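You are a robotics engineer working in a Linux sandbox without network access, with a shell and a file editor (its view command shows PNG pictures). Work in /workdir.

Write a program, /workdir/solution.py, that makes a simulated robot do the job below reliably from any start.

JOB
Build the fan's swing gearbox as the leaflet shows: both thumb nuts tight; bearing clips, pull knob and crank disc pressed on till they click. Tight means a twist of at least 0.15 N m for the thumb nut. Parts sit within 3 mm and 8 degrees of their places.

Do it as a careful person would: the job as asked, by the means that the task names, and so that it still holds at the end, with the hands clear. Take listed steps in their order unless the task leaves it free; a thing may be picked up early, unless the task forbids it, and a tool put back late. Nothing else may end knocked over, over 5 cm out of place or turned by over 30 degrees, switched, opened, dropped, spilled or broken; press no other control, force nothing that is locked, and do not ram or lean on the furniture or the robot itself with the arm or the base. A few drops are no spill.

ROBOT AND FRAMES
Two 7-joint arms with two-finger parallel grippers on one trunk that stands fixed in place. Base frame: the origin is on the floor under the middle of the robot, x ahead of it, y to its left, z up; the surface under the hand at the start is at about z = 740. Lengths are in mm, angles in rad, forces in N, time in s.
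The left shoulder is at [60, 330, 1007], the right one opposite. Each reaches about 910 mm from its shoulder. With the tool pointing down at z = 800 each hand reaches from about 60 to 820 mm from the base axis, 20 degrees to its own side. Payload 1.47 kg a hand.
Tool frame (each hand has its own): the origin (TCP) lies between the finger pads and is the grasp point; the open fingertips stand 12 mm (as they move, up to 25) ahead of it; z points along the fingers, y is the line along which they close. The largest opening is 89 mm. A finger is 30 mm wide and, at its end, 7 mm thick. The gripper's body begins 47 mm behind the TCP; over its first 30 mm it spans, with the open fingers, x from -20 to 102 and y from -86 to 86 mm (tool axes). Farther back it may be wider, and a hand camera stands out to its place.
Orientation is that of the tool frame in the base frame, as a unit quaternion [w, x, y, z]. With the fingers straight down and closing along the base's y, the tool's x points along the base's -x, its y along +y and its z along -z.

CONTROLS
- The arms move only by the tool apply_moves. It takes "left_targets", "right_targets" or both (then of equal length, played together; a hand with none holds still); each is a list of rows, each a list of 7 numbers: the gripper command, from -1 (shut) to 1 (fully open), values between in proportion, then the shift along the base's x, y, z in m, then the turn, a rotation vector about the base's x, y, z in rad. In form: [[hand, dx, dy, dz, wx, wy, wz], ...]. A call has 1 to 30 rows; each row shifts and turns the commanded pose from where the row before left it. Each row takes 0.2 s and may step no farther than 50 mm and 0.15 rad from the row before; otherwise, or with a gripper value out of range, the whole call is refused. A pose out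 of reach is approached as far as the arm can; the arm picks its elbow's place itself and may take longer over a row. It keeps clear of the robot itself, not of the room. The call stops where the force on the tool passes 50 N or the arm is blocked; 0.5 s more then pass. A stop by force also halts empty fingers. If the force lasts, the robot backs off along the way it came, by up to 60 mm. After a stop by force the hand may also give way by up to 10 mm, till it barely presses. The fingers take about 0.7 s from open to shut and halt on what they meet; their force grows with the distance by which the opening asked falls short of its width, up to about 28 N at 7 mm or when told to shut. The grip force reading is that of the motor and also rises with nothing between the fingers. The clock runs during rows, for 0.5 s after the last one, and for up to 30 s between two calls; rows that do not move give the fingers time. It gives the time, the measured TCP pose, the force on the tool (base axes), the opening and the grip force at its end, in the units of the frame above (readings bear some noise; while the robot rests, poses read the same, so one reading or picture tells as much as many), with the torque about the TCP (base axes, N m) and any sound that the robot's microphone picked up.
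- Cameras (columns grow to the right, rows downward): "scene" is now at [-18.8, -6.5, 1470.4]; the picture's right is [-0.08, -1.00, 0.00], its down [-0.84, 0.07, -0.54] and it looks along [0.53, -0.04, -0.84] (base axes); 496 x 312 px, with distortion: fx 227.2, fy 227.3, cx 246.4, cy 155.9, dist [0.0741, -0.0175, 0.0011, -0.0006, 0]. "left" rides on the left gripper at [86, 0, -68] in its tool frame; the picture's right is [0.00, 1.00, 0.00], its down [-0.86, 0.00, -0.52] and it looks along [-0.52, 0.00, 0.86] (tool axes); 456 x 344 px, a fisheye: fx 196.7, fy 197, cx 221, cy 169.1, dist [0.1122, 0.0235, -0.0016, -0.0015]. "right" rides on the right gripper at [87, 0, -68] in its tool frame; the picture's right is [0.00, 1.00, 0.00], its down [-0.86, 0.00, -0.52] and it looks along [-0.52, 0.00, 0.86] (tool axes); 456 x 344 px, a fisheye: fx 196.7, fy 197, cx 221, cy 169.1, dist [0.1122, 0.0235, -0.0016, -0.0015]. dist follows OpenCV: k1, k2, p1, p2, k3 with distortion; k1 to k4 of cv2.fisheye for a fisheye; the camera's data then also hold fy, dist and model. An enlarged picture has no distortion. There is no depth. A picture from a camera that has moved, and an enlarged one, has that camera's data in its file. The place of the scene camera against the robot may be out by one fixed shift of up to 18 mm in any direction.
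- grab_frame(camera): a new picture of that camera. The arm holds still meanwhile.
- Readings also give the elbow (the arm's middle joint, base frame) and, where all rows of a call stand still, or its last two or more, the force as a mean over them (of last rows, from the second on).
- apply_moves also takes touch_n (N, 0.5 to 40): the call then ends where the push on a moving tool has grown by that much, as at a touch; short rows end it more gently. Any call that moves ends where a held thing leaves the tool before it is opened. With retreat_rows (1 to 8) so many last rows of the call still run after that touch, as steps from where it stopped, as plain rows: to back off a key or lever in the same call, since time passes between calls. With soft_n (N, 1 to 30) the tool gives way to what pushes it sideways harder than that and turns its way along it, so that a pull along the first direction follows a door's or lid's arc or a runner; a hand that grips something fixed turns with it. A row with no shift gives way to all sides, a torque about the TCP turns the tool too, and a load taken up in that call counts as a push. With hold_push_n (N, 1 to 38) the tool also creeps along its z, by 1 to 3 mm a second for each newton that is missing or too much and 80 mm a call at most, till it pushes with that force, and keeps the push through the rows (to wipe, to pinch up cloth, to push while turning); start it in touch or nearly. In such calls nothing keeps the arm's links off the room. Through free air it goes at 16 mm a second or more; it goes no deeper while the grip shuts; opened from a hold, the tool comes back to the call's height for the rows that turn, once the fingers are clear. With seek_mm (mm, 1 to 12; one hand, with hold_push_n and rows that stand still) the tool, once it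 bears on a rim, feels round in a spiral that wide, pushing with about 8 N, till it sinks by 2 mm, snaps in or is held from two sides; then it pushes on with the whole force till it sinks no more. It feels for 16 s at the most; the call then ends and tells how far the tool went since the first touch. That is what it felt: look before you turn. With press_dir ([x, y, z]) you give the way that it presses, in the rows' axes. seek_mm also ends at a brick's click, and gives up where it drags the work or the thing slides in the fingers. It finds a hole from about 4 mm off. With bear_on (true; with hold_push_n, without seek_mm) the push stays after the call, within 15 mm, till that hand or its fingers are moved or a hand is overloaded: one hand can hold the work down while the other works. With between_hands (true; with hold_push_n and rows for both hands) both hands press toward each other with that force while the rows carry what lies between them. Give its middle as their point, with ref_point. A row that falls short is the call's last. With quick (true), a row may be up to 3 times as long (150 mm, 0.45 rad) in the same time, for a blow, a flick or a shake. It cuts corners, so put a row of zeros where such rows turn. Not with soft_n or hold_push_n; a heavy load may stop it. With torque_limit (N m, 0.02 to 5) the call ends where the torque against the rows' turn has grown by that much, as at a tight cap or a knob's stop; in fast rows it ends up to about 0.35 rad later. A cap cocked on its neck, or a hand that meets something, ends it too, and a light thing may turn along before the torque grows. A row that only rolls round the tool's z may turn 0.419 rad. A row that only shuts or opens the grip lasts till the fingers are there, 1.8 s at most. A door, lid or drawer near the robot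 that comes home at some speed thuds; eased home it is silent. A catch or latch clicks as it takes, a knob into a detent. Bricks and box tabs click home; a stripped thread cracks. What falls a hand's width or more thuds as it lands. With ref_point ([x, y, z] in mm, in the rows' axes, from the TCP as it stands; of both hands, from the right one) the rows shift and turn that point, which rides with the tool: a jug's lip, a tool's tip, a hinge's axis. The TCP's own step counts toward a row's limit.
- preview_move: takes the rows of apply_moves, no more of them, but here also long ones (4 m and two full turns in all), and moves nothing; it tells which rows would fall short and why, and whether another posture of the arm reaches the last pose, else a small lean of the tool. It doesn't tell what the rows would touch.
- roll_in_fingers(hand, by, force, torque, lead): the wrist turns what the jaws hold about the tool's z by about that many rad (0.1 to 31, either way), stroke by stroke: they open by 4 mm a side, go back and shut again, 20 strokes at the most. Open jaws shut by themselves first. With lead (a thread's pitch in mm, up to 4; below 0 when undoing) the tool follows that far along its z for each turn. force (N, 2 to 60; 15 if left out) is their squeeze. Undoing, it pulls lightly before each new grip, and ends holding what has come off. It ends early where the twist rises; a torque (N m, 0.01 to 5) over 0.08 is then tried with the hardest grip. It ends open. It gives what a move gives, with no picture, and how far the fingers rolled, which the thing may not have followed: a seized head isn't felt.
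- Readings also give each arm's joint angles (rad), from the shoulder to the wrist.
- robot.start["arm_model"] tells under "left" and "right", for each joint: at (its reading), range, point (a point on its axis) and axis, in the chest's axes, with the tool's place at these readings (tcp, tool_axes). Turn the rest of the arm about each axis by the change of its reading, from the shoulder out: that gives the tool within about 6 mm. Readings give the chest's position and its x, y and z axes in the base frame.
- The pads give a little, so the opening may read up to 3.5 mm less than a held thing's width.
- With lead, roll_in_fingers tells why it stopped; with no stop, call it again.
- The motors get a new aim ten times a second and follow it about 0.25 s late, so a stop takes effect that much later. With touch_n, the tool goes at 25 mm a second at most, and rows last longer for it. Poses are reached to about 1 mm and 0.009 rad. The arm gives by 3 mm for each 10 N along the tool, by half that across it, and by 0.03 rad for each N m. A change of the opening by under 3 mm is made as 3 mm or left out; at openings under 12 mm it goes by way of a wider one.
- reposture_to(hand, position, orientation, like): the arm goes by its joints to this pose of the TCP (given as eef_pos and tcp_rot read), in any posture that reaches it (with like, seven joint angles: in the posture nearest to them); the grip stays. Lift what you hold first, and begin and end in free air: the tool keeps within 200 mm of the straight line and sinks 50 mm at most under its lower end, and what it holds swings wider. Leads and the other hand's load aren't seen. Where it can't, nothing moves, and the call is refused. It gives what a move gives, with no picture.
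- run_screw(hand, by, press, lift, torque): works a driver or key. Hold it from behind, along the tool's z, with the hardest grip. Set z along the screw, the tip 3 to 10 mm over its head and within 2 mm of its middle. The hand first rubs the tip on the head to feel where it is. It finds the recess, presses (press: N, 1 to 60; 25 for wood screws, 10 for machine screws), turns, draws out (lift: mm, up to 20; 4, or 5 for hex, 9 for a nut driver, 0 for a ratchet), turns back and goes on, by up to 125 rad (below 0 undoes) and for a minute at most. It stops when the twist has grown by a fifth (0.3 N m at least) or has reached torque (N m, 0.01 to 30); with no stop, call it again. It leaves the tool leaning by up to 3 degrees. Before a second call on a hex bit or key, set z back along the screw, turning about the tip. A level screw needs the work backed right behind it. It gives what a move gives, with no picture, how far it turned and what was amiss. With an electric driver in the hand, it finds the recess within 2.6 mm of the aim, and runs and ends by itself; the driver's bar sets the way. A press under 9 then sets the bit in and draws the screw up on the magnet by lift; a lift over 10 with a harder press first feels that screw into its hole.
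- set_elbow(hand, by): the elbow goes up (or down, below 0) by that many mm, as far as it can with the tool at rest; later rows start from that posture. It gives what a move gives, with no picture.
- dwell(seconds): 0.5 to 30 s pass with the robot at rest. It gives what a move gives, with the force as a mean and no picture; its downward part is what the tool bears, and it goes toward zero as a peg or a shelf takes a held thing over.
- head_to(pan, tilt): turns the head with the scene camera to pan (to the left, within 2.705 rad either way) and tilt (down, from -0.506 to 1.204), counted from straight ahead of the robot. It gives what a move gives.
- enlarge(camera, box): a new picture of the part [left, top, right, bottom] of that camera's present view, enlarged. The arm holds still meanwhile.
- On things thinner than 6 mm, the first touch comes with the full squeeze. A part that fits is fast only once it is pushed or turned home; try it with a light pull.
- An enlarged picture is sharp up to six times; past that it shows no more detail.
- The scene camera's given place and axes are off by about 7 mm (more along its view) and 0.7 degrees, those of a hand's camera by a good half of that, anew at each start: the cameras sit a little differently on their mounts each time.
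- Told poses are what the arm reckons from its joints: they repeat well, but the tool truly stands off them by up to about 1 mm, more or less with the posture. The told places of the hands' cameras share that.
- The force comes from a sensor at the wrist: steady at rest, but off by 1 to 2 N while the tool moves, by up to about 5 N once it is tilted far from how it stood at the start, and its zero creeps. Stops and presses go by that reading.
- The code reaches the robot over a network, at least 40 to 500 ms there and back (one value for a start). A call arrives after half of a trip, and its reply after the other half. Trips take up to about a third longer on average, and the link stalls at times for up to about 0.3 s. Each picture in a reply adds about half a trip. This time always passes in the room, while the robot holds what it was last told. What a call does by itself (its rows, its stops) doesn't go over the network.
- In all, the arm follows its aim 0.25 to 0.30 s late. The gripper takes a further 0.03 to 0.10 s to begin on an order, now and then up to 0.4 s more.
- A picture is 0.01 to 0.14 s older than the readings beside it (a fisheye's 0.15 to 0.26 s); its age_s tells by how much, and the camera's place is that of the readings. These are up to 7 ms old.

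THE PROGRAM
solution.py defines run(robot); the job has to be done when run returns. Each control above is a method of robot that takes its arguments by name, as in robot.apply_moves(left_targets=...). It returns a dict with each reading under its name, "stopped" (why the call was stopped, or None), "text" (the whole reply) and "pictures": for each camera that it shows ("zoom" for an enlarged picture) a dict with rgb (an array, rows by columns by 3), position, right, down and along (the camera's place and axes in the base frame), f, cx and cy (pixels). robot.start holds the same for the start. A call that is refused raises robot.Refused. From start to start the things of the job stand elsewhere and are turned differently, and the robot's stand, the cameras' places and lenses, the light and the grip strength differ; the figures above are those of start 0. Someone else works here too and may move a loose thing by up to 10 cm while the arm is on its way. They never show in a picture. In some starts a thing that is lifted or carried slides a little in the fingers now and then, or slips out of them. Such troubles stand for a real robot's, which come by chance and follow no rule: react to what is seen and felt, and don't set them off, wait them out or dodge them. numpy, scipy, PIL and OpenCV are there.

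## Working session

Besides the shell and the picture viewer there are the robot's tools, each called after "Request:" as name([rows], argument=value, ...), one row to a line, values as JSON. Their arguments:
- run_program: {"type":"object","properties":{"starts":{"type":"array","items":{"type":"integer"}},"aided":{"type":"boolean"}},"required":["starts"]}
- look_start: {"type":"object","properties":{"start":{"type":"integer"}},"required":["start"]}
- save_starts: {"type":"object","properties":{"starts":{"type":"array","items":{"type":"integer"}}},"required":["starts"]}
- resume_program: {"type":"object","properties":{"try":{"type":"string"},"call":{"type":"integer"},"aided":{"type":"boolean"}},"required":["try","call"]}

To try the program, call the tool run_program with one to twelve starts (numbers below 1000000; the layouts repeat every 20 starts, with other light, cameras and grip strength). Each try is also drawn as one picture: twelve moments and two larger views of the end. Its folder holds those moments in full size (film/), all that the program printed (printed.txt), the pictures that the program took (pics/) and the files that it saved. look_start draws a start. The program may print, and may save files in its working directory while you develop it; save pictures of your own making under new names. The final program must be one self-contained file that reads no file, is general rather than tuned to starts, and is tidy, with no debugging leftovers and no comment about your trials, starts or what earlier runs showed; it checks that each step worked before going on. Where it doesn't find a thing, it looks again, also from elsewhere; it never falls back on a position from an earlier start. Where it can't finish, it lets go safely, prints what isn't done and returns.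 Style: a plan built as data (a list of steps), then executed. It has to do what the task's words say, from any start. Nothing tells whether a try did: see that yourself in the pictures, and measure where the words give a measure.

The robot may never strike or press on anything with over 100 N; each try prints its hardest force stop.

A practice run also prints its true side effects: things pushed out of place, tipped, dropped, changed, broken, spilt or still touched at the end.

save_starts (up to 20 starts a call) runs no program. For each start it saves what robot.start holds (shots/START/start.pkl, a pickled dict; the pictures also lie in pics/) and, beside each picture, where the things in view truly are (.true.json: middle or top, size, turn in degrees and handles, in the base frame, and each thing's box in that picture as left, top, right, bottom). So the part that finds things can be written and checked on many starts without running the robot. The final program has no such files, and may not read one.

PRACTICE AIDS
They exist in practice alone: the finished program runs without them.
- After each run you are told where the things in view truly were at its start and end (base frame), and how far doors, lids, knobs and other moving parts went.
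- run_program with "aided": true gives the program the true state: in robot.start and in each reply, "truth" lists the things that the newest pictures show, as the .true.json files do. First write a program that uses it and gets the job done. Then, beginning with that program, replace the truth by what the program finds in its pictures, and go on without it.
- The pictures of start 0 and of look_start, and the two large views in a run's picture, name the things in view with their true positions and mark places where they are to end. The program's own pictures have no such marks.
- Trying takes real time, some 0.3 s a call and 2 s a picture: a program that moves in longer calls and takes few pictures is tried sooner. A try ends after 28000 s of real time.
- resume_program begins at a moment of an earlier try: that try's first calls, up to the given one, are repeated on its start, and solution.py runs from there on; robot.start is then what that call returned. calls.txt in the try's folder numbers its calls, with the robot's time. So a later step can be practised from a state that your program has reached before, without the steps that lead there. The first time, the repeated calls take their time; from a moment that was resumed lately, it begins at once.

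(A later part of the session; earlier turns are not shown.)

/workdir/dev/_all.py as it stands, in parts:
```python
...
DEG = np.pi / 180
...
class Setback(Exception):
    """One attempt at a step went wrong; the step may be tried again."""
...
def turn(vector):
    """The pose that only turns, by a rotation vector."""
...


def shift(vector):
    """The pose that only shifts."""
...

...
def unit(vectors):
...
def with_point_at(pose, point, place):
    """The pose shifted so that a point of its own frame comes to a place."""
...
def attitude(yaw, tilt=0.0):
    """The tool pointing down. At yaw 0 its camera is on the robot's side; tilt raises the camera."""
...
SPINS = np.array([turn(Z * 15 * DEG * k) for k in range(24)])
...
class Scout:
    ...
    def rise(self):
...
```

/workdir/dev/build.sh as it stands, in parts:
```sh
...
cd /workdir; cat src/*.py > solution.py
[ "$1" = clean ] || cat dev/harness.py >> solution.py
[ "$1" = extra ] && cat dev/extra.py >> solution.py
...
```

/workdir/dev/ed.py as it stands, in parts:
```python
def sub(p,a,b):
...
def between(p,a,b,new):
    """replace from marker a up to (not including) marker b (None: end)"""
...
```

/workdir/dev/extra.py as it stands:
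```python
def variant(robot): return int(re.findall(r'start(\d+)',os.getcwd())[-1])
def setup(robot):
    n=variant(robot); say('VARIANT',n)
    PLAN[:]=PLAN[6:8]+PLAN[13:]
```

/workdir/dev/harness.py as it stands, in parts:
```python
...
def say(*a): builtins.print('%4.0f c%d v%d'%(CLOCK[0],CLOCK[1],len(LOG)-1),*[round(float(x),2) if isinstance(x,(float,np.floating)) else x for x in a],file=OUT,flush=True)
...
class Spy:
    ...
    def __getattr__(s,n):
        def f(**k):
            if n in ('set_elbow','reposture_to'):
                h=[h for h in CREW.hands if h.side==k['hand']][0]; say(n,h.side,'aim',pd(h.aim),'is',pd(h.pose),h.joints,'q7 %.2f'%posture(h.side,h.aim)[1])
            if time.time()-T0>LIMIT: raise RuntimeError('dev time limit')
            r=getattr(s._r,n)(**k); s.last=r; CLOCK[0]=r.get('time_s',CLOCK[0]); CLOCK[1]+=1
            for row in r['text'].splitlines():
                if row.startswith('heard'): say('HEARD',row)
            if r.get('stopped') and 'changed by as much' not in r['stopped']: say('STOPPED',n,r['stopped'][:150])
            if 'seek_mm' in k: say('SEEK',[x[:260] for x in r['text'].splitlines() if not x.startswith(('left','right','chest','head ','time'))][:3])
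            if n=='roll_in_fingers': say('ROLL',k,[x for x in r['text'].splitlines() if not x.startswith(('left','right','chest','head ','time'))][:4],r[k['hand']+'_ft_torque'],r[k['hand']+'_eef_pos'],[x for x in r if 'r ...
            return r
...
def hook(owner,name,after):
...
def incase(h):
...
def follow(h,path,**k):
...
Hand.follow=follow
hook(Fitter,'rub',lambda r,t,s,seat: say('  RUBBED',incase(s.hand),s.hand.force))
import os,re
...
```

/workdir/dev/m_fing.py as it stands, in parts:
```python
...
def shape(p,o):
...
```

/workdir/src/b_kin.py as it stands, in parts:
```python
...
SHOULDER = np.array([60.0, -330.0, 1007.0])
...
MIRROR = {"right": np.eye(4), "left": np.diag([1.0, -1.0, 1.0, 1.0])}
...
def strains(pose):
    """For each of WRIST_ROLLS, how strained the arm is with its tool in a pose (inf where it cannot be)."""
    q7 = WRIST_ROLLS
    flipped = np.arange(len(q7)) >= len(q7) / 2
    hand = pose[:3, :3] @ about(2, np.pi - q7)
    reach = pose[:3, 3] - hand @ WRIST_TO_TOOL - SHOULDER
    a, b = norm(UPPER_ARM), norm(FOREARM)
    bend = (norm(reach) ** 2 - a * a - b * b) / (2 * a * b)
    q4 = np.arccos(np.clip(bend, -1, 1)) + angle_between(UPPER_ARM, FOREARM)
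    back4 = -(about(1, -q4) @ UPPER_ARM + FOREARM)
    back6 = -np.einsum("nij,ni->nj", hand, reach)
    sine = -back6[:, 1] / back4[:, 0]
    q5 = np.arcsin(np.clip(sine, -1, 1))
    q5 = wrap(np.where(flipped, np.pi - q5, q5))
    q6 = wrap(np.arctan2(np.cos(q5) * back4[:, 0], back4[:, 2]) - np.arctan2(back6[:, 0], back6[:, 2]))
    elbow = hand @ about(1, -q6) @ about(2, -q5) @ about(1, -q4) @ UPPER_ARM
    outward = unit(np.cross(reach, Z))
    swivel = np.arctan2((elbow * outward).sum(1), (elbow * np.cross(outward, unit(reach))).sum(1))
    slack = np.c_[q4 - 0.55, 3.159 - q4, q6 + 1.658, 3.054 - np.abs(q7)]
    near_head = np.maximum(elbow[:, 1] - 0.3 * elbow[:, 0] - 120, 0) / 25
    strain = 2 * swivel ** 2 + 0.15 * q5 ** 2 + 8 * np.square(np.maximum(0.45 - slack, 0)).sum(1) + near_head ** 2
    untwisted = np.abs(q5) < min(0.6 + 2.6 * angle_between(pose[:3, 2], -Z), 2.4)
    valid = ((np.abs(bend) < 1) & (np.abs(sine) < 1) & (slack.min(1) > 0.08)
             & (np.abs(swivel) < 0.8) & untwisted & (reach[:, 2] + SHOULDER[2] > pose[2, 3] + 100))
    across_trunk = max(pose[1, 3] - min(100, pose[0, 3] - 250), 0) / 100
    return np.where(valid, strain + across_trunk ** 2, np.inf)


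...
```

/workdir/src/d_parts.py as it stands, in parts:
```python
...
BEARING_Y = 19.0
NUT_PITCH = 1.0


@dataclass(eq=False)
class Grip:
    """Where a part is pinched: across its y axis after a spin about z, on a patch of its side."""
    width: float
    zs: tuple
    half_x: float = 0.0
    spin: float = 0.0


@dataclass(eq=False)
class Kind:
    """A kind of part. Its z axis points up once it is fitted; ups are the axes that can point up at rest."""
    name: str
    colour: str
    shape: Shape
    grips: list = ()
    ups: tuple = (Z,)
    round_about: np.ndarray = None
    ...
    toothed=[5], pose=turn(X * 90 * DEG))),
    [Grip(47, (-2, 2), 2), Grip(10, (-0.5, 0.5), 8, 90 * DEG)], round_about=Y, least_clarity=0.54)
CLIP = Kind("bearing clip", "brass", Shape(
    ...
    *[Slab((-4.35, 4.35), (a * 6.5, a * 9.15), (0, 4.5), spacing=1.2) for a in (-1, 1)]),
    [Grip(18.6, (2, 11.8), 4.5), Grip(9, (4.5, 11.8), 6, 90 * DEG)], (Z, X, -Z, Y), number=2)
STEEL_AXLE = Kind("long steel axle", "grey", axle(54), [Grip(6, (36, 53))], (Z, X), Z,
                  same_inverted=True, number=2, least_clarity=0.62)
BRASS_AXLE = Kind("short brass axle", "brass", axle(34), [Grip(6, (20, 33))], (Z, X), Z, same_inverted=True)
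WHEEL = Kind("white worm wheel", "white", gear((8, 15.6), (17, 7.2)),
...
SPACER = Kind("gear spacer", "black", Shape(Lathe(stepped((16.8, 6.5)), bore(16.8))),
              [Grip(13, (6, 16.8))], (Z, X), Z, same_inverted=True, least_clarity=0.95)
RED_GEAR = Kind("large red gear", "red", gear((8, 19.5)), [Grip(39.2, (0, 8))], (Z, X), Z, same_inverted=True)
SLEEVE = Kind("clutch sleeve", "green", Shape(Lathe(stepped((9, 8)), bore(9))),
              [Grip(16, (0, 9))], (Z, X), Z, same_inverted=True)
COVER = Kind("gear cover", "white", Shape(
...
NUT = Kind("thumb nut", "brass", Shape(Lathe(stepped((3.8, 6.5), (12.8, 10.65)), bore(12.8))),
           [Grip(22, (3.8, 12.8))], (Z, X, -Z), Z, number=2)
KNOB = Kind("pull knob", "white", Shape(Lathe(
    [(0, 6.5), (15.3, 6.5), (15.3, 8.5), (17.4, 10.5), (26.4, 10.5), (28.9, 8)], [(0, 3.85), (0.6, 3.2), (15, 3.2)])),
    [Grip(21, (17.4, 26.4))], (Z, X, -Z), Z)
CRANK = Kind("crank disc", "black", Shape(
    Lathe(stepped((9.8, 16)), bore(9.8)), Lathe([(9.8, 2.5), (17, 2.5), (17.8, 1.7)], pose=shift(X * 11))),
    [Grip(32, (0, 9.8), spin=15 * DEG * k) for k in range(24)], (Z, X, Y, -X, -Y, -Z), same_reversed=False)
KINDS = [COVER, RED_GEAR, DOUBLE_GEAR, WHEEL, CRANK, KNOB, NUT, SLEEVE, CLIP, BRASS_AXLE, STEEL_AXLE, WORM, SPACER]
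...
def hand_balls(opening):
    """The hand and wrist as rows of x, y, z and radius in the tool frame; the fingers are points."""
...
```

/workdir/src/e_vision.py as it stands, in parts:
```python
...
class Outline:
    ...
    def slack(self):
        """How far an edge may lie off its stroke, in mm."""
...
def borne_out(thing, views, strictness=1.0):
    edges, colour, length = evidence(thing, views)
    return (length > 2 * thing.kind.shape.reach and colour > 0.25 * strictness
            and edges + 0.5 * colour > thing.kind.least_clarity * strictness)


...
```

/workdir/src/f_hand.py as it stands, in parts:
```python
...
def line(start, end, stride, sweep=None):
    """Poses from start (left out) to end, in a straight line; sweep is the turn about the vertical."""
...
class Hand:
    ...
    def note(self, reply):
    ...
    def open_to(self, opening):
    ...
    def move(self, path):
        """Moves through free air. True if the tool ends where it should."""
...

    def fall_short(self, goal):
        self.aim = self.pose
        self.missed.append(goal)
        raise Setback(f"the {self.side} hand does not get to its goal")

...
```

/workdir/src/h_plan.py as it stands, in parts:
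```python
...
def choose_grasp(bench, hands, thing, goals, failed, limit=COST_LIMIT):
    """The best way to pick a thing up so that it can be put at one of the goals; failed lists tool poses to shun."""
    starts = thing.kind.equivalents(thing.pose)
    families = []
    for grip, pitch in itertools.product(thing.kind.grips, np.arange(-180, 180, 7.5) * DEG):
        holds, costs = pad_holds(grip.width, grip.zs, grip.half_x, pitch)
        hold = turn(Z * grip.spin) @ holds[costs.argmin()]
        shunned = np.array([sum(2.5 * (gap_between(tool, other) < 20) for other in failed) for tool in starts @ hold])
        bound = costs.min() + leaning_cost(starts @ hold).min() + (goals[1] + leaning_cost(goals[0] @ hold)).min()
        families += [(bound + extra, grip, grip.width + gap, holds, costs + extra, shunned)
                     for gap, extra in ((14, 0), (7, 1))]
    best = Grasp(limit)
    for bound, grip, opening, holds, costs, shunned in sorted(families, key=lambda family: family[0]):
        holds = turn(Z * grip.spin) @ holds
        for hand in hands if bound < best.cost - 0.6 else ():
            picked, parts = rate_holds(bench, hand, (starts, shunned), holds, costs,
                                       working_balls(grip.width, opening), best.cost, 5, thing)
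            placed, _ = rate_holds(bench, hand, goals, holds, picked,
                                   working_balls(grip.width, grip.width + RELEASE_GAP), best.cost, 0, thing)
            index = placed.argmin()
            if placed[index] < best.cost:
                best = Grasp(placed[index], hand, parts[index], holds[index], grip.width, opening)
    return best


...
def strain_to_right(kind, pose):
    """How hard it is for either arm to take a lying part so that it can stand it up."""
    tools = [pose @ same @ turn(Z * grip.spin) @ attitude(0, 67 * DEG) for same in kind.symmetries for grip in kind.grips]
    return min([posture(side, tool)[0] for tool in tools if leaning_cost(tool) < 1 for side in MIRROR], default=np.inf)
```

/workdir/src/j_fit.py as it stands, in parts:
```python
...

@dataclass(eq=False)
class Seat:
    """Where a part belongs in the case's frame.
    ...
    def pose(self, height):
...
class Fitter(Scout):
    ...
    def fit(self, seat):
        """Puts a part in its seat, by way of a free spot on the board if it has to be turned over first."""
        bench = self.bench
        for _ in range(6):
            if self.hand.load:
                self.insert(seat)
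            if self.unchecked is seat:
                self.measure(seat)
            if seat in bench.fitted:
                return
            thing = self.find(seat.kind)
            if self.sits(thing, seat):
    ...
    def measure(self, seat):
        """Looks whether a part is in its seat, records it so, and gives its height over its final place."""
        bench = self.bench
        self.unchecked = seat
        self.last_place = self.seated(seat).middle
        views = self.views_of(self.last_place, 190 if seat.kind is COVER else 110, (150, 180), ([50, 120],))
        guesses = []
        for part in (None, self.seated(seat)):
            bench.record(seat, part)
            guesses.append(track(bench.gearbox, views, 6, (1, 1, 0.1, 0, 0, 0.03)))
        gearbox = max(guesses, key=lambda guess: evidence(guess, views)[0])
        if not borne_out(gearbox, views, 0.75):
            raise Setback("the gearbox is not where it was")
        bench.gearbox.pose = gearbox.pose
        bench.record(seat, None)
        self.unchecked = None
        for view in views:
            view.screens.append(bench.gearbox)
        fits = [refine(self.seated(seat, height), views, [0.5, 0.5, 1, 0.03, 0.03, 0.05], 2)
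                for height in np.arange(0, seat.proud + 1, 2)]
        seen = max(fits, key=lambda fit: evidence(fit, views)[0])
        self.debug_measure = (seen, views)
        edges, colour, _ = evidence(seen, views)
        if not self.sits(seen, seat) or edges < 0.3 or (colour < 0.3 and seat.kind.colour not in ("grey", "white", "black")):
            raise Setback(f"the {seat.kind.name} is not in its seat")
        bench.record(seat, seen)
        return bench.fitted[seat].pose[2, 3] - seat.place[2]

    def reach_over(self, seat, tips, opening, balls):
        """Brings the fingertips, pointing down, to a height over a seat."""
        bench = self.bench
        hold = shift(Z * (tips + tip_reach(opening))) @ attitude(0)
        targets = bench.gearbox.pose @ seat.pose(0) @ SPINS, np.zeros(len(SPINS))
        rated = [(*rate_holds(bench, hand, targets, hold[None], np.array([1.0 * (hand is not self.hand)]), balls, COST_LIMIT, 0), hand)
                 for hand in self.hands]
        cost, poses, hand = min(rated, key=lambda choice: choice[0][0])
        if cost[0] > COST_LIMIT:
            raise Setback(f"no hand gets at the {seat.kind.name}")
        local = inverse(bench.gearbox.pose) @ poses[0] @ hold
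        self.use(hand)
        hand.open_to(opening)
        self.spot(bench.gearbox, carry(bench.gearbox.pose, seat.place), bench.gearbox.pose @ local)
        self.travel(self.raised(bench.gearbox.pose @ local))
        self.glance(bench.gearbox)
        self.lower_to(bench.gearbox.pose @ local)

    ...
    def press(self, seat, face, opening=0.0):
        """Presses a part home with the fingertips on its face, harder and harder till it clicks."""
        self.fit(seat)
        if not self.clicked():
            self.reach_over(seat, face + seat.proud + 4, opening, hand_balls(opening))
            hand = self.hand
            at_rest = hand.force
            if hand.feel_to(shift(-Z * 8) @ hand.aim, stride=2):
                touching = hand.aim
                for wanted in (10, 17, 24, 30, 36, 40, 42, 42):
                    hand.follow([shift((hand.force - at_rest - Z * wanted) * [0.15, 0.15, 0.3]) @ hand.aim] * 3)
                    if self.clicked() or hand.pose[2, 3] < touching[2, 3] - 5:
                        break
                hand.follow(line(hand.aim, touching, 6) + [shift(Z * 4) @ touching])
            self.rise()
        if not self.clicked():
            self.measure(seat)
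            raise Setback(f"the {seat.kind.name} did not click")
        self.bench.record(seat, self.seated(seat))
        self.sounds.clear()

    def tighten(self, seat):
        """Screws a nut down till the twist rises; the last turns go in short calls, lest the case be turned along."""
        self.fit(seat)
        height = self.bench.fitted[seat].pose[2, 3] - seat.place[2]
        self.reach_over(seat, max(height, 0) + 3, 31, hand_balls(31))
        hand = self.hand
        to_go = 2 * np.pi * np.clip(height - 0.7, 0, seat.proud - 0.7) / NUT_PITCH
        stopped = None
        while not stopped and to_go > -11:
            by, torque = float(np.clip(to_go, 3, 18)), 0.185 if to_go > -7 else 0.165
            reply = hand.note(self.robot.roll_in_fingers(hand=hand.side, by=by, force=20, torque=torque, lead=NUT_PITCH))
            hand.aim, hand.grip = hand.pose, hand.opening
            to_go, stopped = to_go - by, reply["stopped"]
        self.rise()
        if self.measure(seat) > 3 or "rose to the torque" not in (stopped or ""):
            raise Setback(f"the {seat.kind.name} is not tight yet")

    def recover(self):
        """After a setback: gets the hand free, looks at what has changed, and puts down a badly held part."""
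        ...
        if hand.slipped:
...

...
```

```bash
cd /workdir && cat > /tmp/e6.py <<'EOF'
exec(open('/workdir/dev/ed.py').read())
between('src/d_parts.py','@dataclass(eq=False)\nclass Grip','@dataclass(eq=False)\nclass Kind','''class Grip:
    """Where a part is pinched: across the y axis of a frame in it, on a patch of its side."""

    def __init__(self, width, zs, half_x=0.0, frame=np.eye(4)):
        self.width = width
        self.zs = zs
        self.half_x = half_x
        self.frame = frame


def endwise(length, half, zs=None):
    """The grip on both ends of a lying part, which serves to get it out of a tight place."""
    return Grip(length, zs or (-half, half), half, shift(Z * length / 2) @ turn(X * 90 * DEG))


''')
sub('src/d_parts.py','Grip(10, (-0.5, 0.5), 8, 90 * DEG)','Grip(10, (-0.5, 0.5), 8, turn(Z * 90 * DEG))')
sub('src/d_parts.py','Grip(9, (4.5, 11.8), 6, 90 * DEG)], (Z, X, -Z, Y), number=2)','Grip(9, (4.5, 11.8), 6, turn(Z * 90 * DEG)), endwise(11.9, 4.3, (6.5, 9.1))],\n    (Z, X, -Z, Y), number=2)')
sub('src/d_parts.py','[Grip(6, (36, 53))]','[Grip(6, (36, 53)), Grip(6, (22, 32)), endwise(54, 1.8)]')
sub('src/d_parts.py','[Grip(6, (20, 33))], (Z, X), Z, same_inverted=True)','[Grip(6, (20, 33)), endwise(34, 1.8)], (Z, X), Z,\n                  same_inverted=True)')
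sub('src/d_parts.py','[Grip(13, (6, 16.8))]','[Grip(13, (6, 16.8)), endwise(16.8, 4.5)]')
sub('src/d_parts.py','[Grip(16, (0, 9))]','[Grip(16, (0, 9)), endwise(9, 5.5)]')
sub('src/d_parts.py','[Grip(22, (3.8, 12.8))]','[Grip(22, (3.8, 12.8)), endwise(12.8, 4.5)]')
sub('src/d_parts.py','[Grip(21, (17.4, 26.4))]','[Grip(21, (17.4, 26.4)), endwise(28.9, 4.5)]')
sub('src/d_parts.py','[Grip(32, (0, 9.8), spin=15 * DEG * k) for k in range(24)]','[Grip(32, (0, 9.8), 0, spin) for spin in SPINS]')
sub('src/h_plan.py','hold = turn(Z * grip.spin) @ holds[costs.argmin()]','hold = grip.frame @ holds[costs.argmin()]')
sub('src/h_plan.py','holds = turn(Z * grip.spin) @ holds','holds = grip.frame @ holds')
sub('src/h_plan.py','''    tools = [pose @ same @ turn(Z * grip.spin) @ attitude(0, 67 * DEG) for same in kind.symmetries for grip in kind.grips]
''','''    tools = [pose @ same @ grip.frame @ attitude(0, 67 * DEG)
             for same in kind.symmetries for grip in kind.grips if grip.frame[2, 2] > 0.9]
''')
sub('src/e_vision.py','length > 2 * thing.kind.shape.reach and','length > max(1.3 * thing.kind.shape.reach, 22) and')
sub('src/b_kin.py','''    valid = ((np.abs(bend) < 1) & (np.abs(sine) < 1) & (slack.min(1) > 0.08)
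''','''    wrist_ahead = reach[:, :2] @ unit((pose[:3, 3] - SHOULDER)[:2]) > 90
    valid = ((np.abs(bend) < 1) & (np.abs(sine) < 1) & (slack.min(1) > 0.08) & wrist_ahead
''')
sub('src/f_hand.py','''    def fall_short(self''','''    def spin(self, by, lead):
        """Turns what is between the fingers, stroke by stroke. Returns why it was stopped, or None."""
        stopped = self.note(self.robot.roll_in_fingers(hand=self.side, by=float(by), force=20, lead=lead))["stopped"]
        self.aim, self.grip = self.pose, self.opening
        return stopped

    def wring(self, twist):
        """One slow stroke to the right with the hardest grip. True if it was stopped by the twist, in N m."""
        opening = self.grip
        back = MIRROR[self.side][1, 1] * self.joints[6] + 0.75
        self.move(line(self.aim, turn(Z * back) @ self.aim, 5, back))
        self.open_to(0)
        start = self.aim
        stopped = self.follow([turn(-Z * 0.05 * row) @ start for row in range(30)], torque_limit=twist)
        self.open_to(opening)
        self.follow([with_point_at(self.aim, 0 * X, start[:3, 3])])
        return "torque" in (stopped or "")

    def fall_short(self''')
between('src/j_fit.py','    def tighten(self, seat):','    def recover(','''    def screw_down(self, seat):
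        """Spins a nut down its stud, to a little short of the cover."""
        self.fit(seat)
        height = self.height_in(seat)
        if height > 2.7:
            self.reach_over(seat, height + 3, 31)
            for _ in range(2):
                if self.hand.spin(np.pi * min(height - 0.8, 5.6) / NUT_PITCH, NUT_PITCH):
                    break
            self.rise()
            self.measure(seat)
        if self.height_in(seat) > 2.7:
            raise Setback(f"the {seat.kind.name} is not down yet")

    def tighten(self, seat):
        """Turns a nut on, slowly lest the case turn along, till it bears more than the twist that counts as tight."""
        self.screw_down(seat)
        self.reach_over(seat, 4, 31)
        tight = any(self.hand.wring(TIGHT + margin) for margin in [0.035] * 8 + [0.015] * 3)
        self.rise()
        self.measure(seat)
        if not tight:
            raise Setback(f"the {seat.kind.name} is not tight yet")

''')
sub('src/j_fit.py','''        return bench.fitted[seat].pose[2, 3] - seat.place[2]
''','''
    def height_in(self, seat):
        """How far a fitted part was last seen to be over its final place."""
        return self.bench.fitted[seat].pose[2, 3] - seat.place[2]
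''')
sub('src/j_fit.py','"""Looks whether a part is in its seat, records it so, and gives its height over its final place."""','"""Looks whether a part is in its seat, and records how it sits there."""')
sub('src/j_fit.py','def reach_over(self, seat, tips, opening, balls):','def reach_over(self, seat, tips, opening):')
sub('src/j_fit.py','''        bench = self.bench
        hold = shift''','''        bench, balls = self.bench, hand_balls(opening)
        hold = shift''')
sub('src/j_fit.py','seat.proud + 4, opening, hand_balls(opening))','seat.proud + 4, opening)')
sub('src/d_parts.py','NUT_PITCH = 1.0\n','NUT_PITCH = 1.0\nTIGHT = 0.15\n')
sub('dev/harness.py',"hook(Fitter,'rub'","hook(Hand,'wring',lambda r,t,h,tw: say('  WRING',r,tw,h.joints[6],incase(h)))\nhook(Fitter,'rub'")
sub('dev/harness.py',"            if 'seek_mm' in k:","            if 'torque_limit' in k: say('TWIST',[(r[h+'_ft_torque'],r[h+'_ft_force'],r[h+'_opening'],r[h+'_gripper_force']) for h in ('left','right') if h+'_targets' in k],'before',CREW.hand.torque)\n            if 'seek_mm' in k:")
EOF
python3 /tmp/e6.py; python3 dev/t_plan.py 029s178; python3 dev/t_plan.py 029s165 clip knob
```

```text
steel worm         [637. 303. 753.] 1.5s 2.82 left w47 o61 pitch -0 tip [ 0.  0. -2.] pick yaw -166 tilt -0 -> yaw -90 tilt -0 lean 0
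bearing clip       [528. 343. 752.] 0.7s none
      stage 5184 0.4+4.5s 5.57 left w19 o33 pitch 75 tip [ 0.4  0.  13.2] pick yaw 3 tilt -15 -> yaw 60 tilt 57 lean 18
bearing clip       [315. 243. 744.] 0.1s none
      stage 5184 0.4+1.1s 10.45 left w12 o26 pitch -90 tip [  1.  -18.3   6. ] pick yaw -147 tilt 0 -> yaw -105 tilt -0 lean 90
short brass axle   [612. 171. 765.] 1.3s 0.71 left w6 o20 pitch -0 tip [ 0.   0.  18.5] pick yaw 135 tilt 0 -> yaw -90 tilt -0 lean 0
long steel axle    [612. 259. 775.] 0.7s 0.63 left w6 o20 pitch -0 tip [ 0.   0.  36.5] pick yaw 162 tilt 0 -> yaw -90 tilt -0 lean 0
long steel axle    [612. 215. 775.] 0.2s 0.63 left w6 o20 pitch -0 tip [ 0.   0.  36.5] pick yaw 83 tilt 0 -> yaw -90 tilt -0 lean 0
white worm wheel   [406. 350. 757.] 1.7s 2.29 left w31 o45 pitch -0 tip [7.5 0.  3. ] pick yaw 30 tilt -0 -> yaw -90 tilt -0 lean 0
yellow double gear [619.  26. 760.] 1.6s 1.26 left w33 o47 pitch -0 tip [0.  0.  7.3] pick yaw -57 tilt 0 -> yaw -90 tilt -0 lean 0
gear spacer        [334. 280. 756.] 0.9s 1.35 left w13 o27 pitch -0 tip [7.5 0.  4.4] pick yaw 175 tilt -0 -> yaw -90 tilt -0 lean 0
large red gear     [ 401. -144.  757.] 1.2s 1.12 right w39 o53 pitch 180 tip [3. 0. 9.] pick yaw -40 tilt 0 -> yaw 105 tilt -0 lean 0
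clutch sleeve      [ 662. -273.  752.] 2.9s 1.79 right w16 o30 pitch 180 tip [-3.   0.   5.5] pick yaw 180 tilt 0 -> yaw 105 tilt -0 lean 0
gear cover         [425.   3. 761.] 0.5s 0.50 left w59 o73 pitch -0 tip [ 0.   0.  11.3] pick yaw -109 tilt 0 -> yaw -90 tilt -0 lean 0
thumb nut          [ 637. -238.  754.] 0.8s 1.10 right w22 o36 pitch -0 tip [0.  0.  4.3] pick yaw -53 tilt 0 -> yaw -90 tilt -0 lean 0
thumb nut          [ 313. -235.  746.] 0.7s 1.58 right w22 o36 pitch 7 tip [-9.4  0.   5.5] pick yaw -7 tilt 8 -> yaw -15 tilt 7 lean 0
pull knob          [ 572. -274.  758.] 0.7s 3.96 right w21 o35 pitch 60 tip [-0.5  0.  14.7] pick yaw 1 tilt -30 -> yaw -60 tilt 60 lean 0
crank disc         [ 444. -355.  757.] 0.8s 1.54 right w32 o46 pitch -0 tip [0.  0.  2.9] pick yaw 165 tilt -0 -> yaw -90 tilt -0 lean 0
bearing clip       [287. 278. 752.] 0.6s none
      stage 5184 0.4+3.3s 9.88 left w19 o33 pitch -98 tip [-0.8  0.  12.8] pick yaw 153 tilt -8 -> yaw -45 tilt -8 lean 90
bearing clip       [280. 346. 752.] 0.0s none
      stage 5184 0.4+0.4s 9.94 left w19 o33 pitch -98 tip [-0.8  0.  12.8] pick yaw 144 tilt -7 -> yaw 30 tilt -8 lean 90
pull knob          [498.  -7. 758.] 0.7s 3.71 right w21 o35 pitch 60 tip [-0.5  0.  14.7] pick yaw 168 tilt -30 -> yaw -45 tilt 60 lean 0
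```

```bash
cd /workdir; wc -l src/*; cat dev/build.sh
```

```text
   119 src/a_base.py
    72 src/b_kin.py
   147 src/c_shape.py
   186 src/d_parts.py
   412 src/e_vision.py
   177 src/f_hand.py
   181 src/g_bench.py
   127 src/h_plan.py
   268 src/i_crew.py
   315 src/j_fit.py
    51 src/y_plan.py
    23 src/z_run.py
  2078 total
#!/bin/bash
# build.sh [clean|extra]
cd /workdir; cat src/*.py > solution.py
[ "$1" = clean ] || cat dev/harness.py >> solution.py
[ "$1" = extra ] && cat dev/extra.py >> solution.py
python3 -m py_compile solution.py
```

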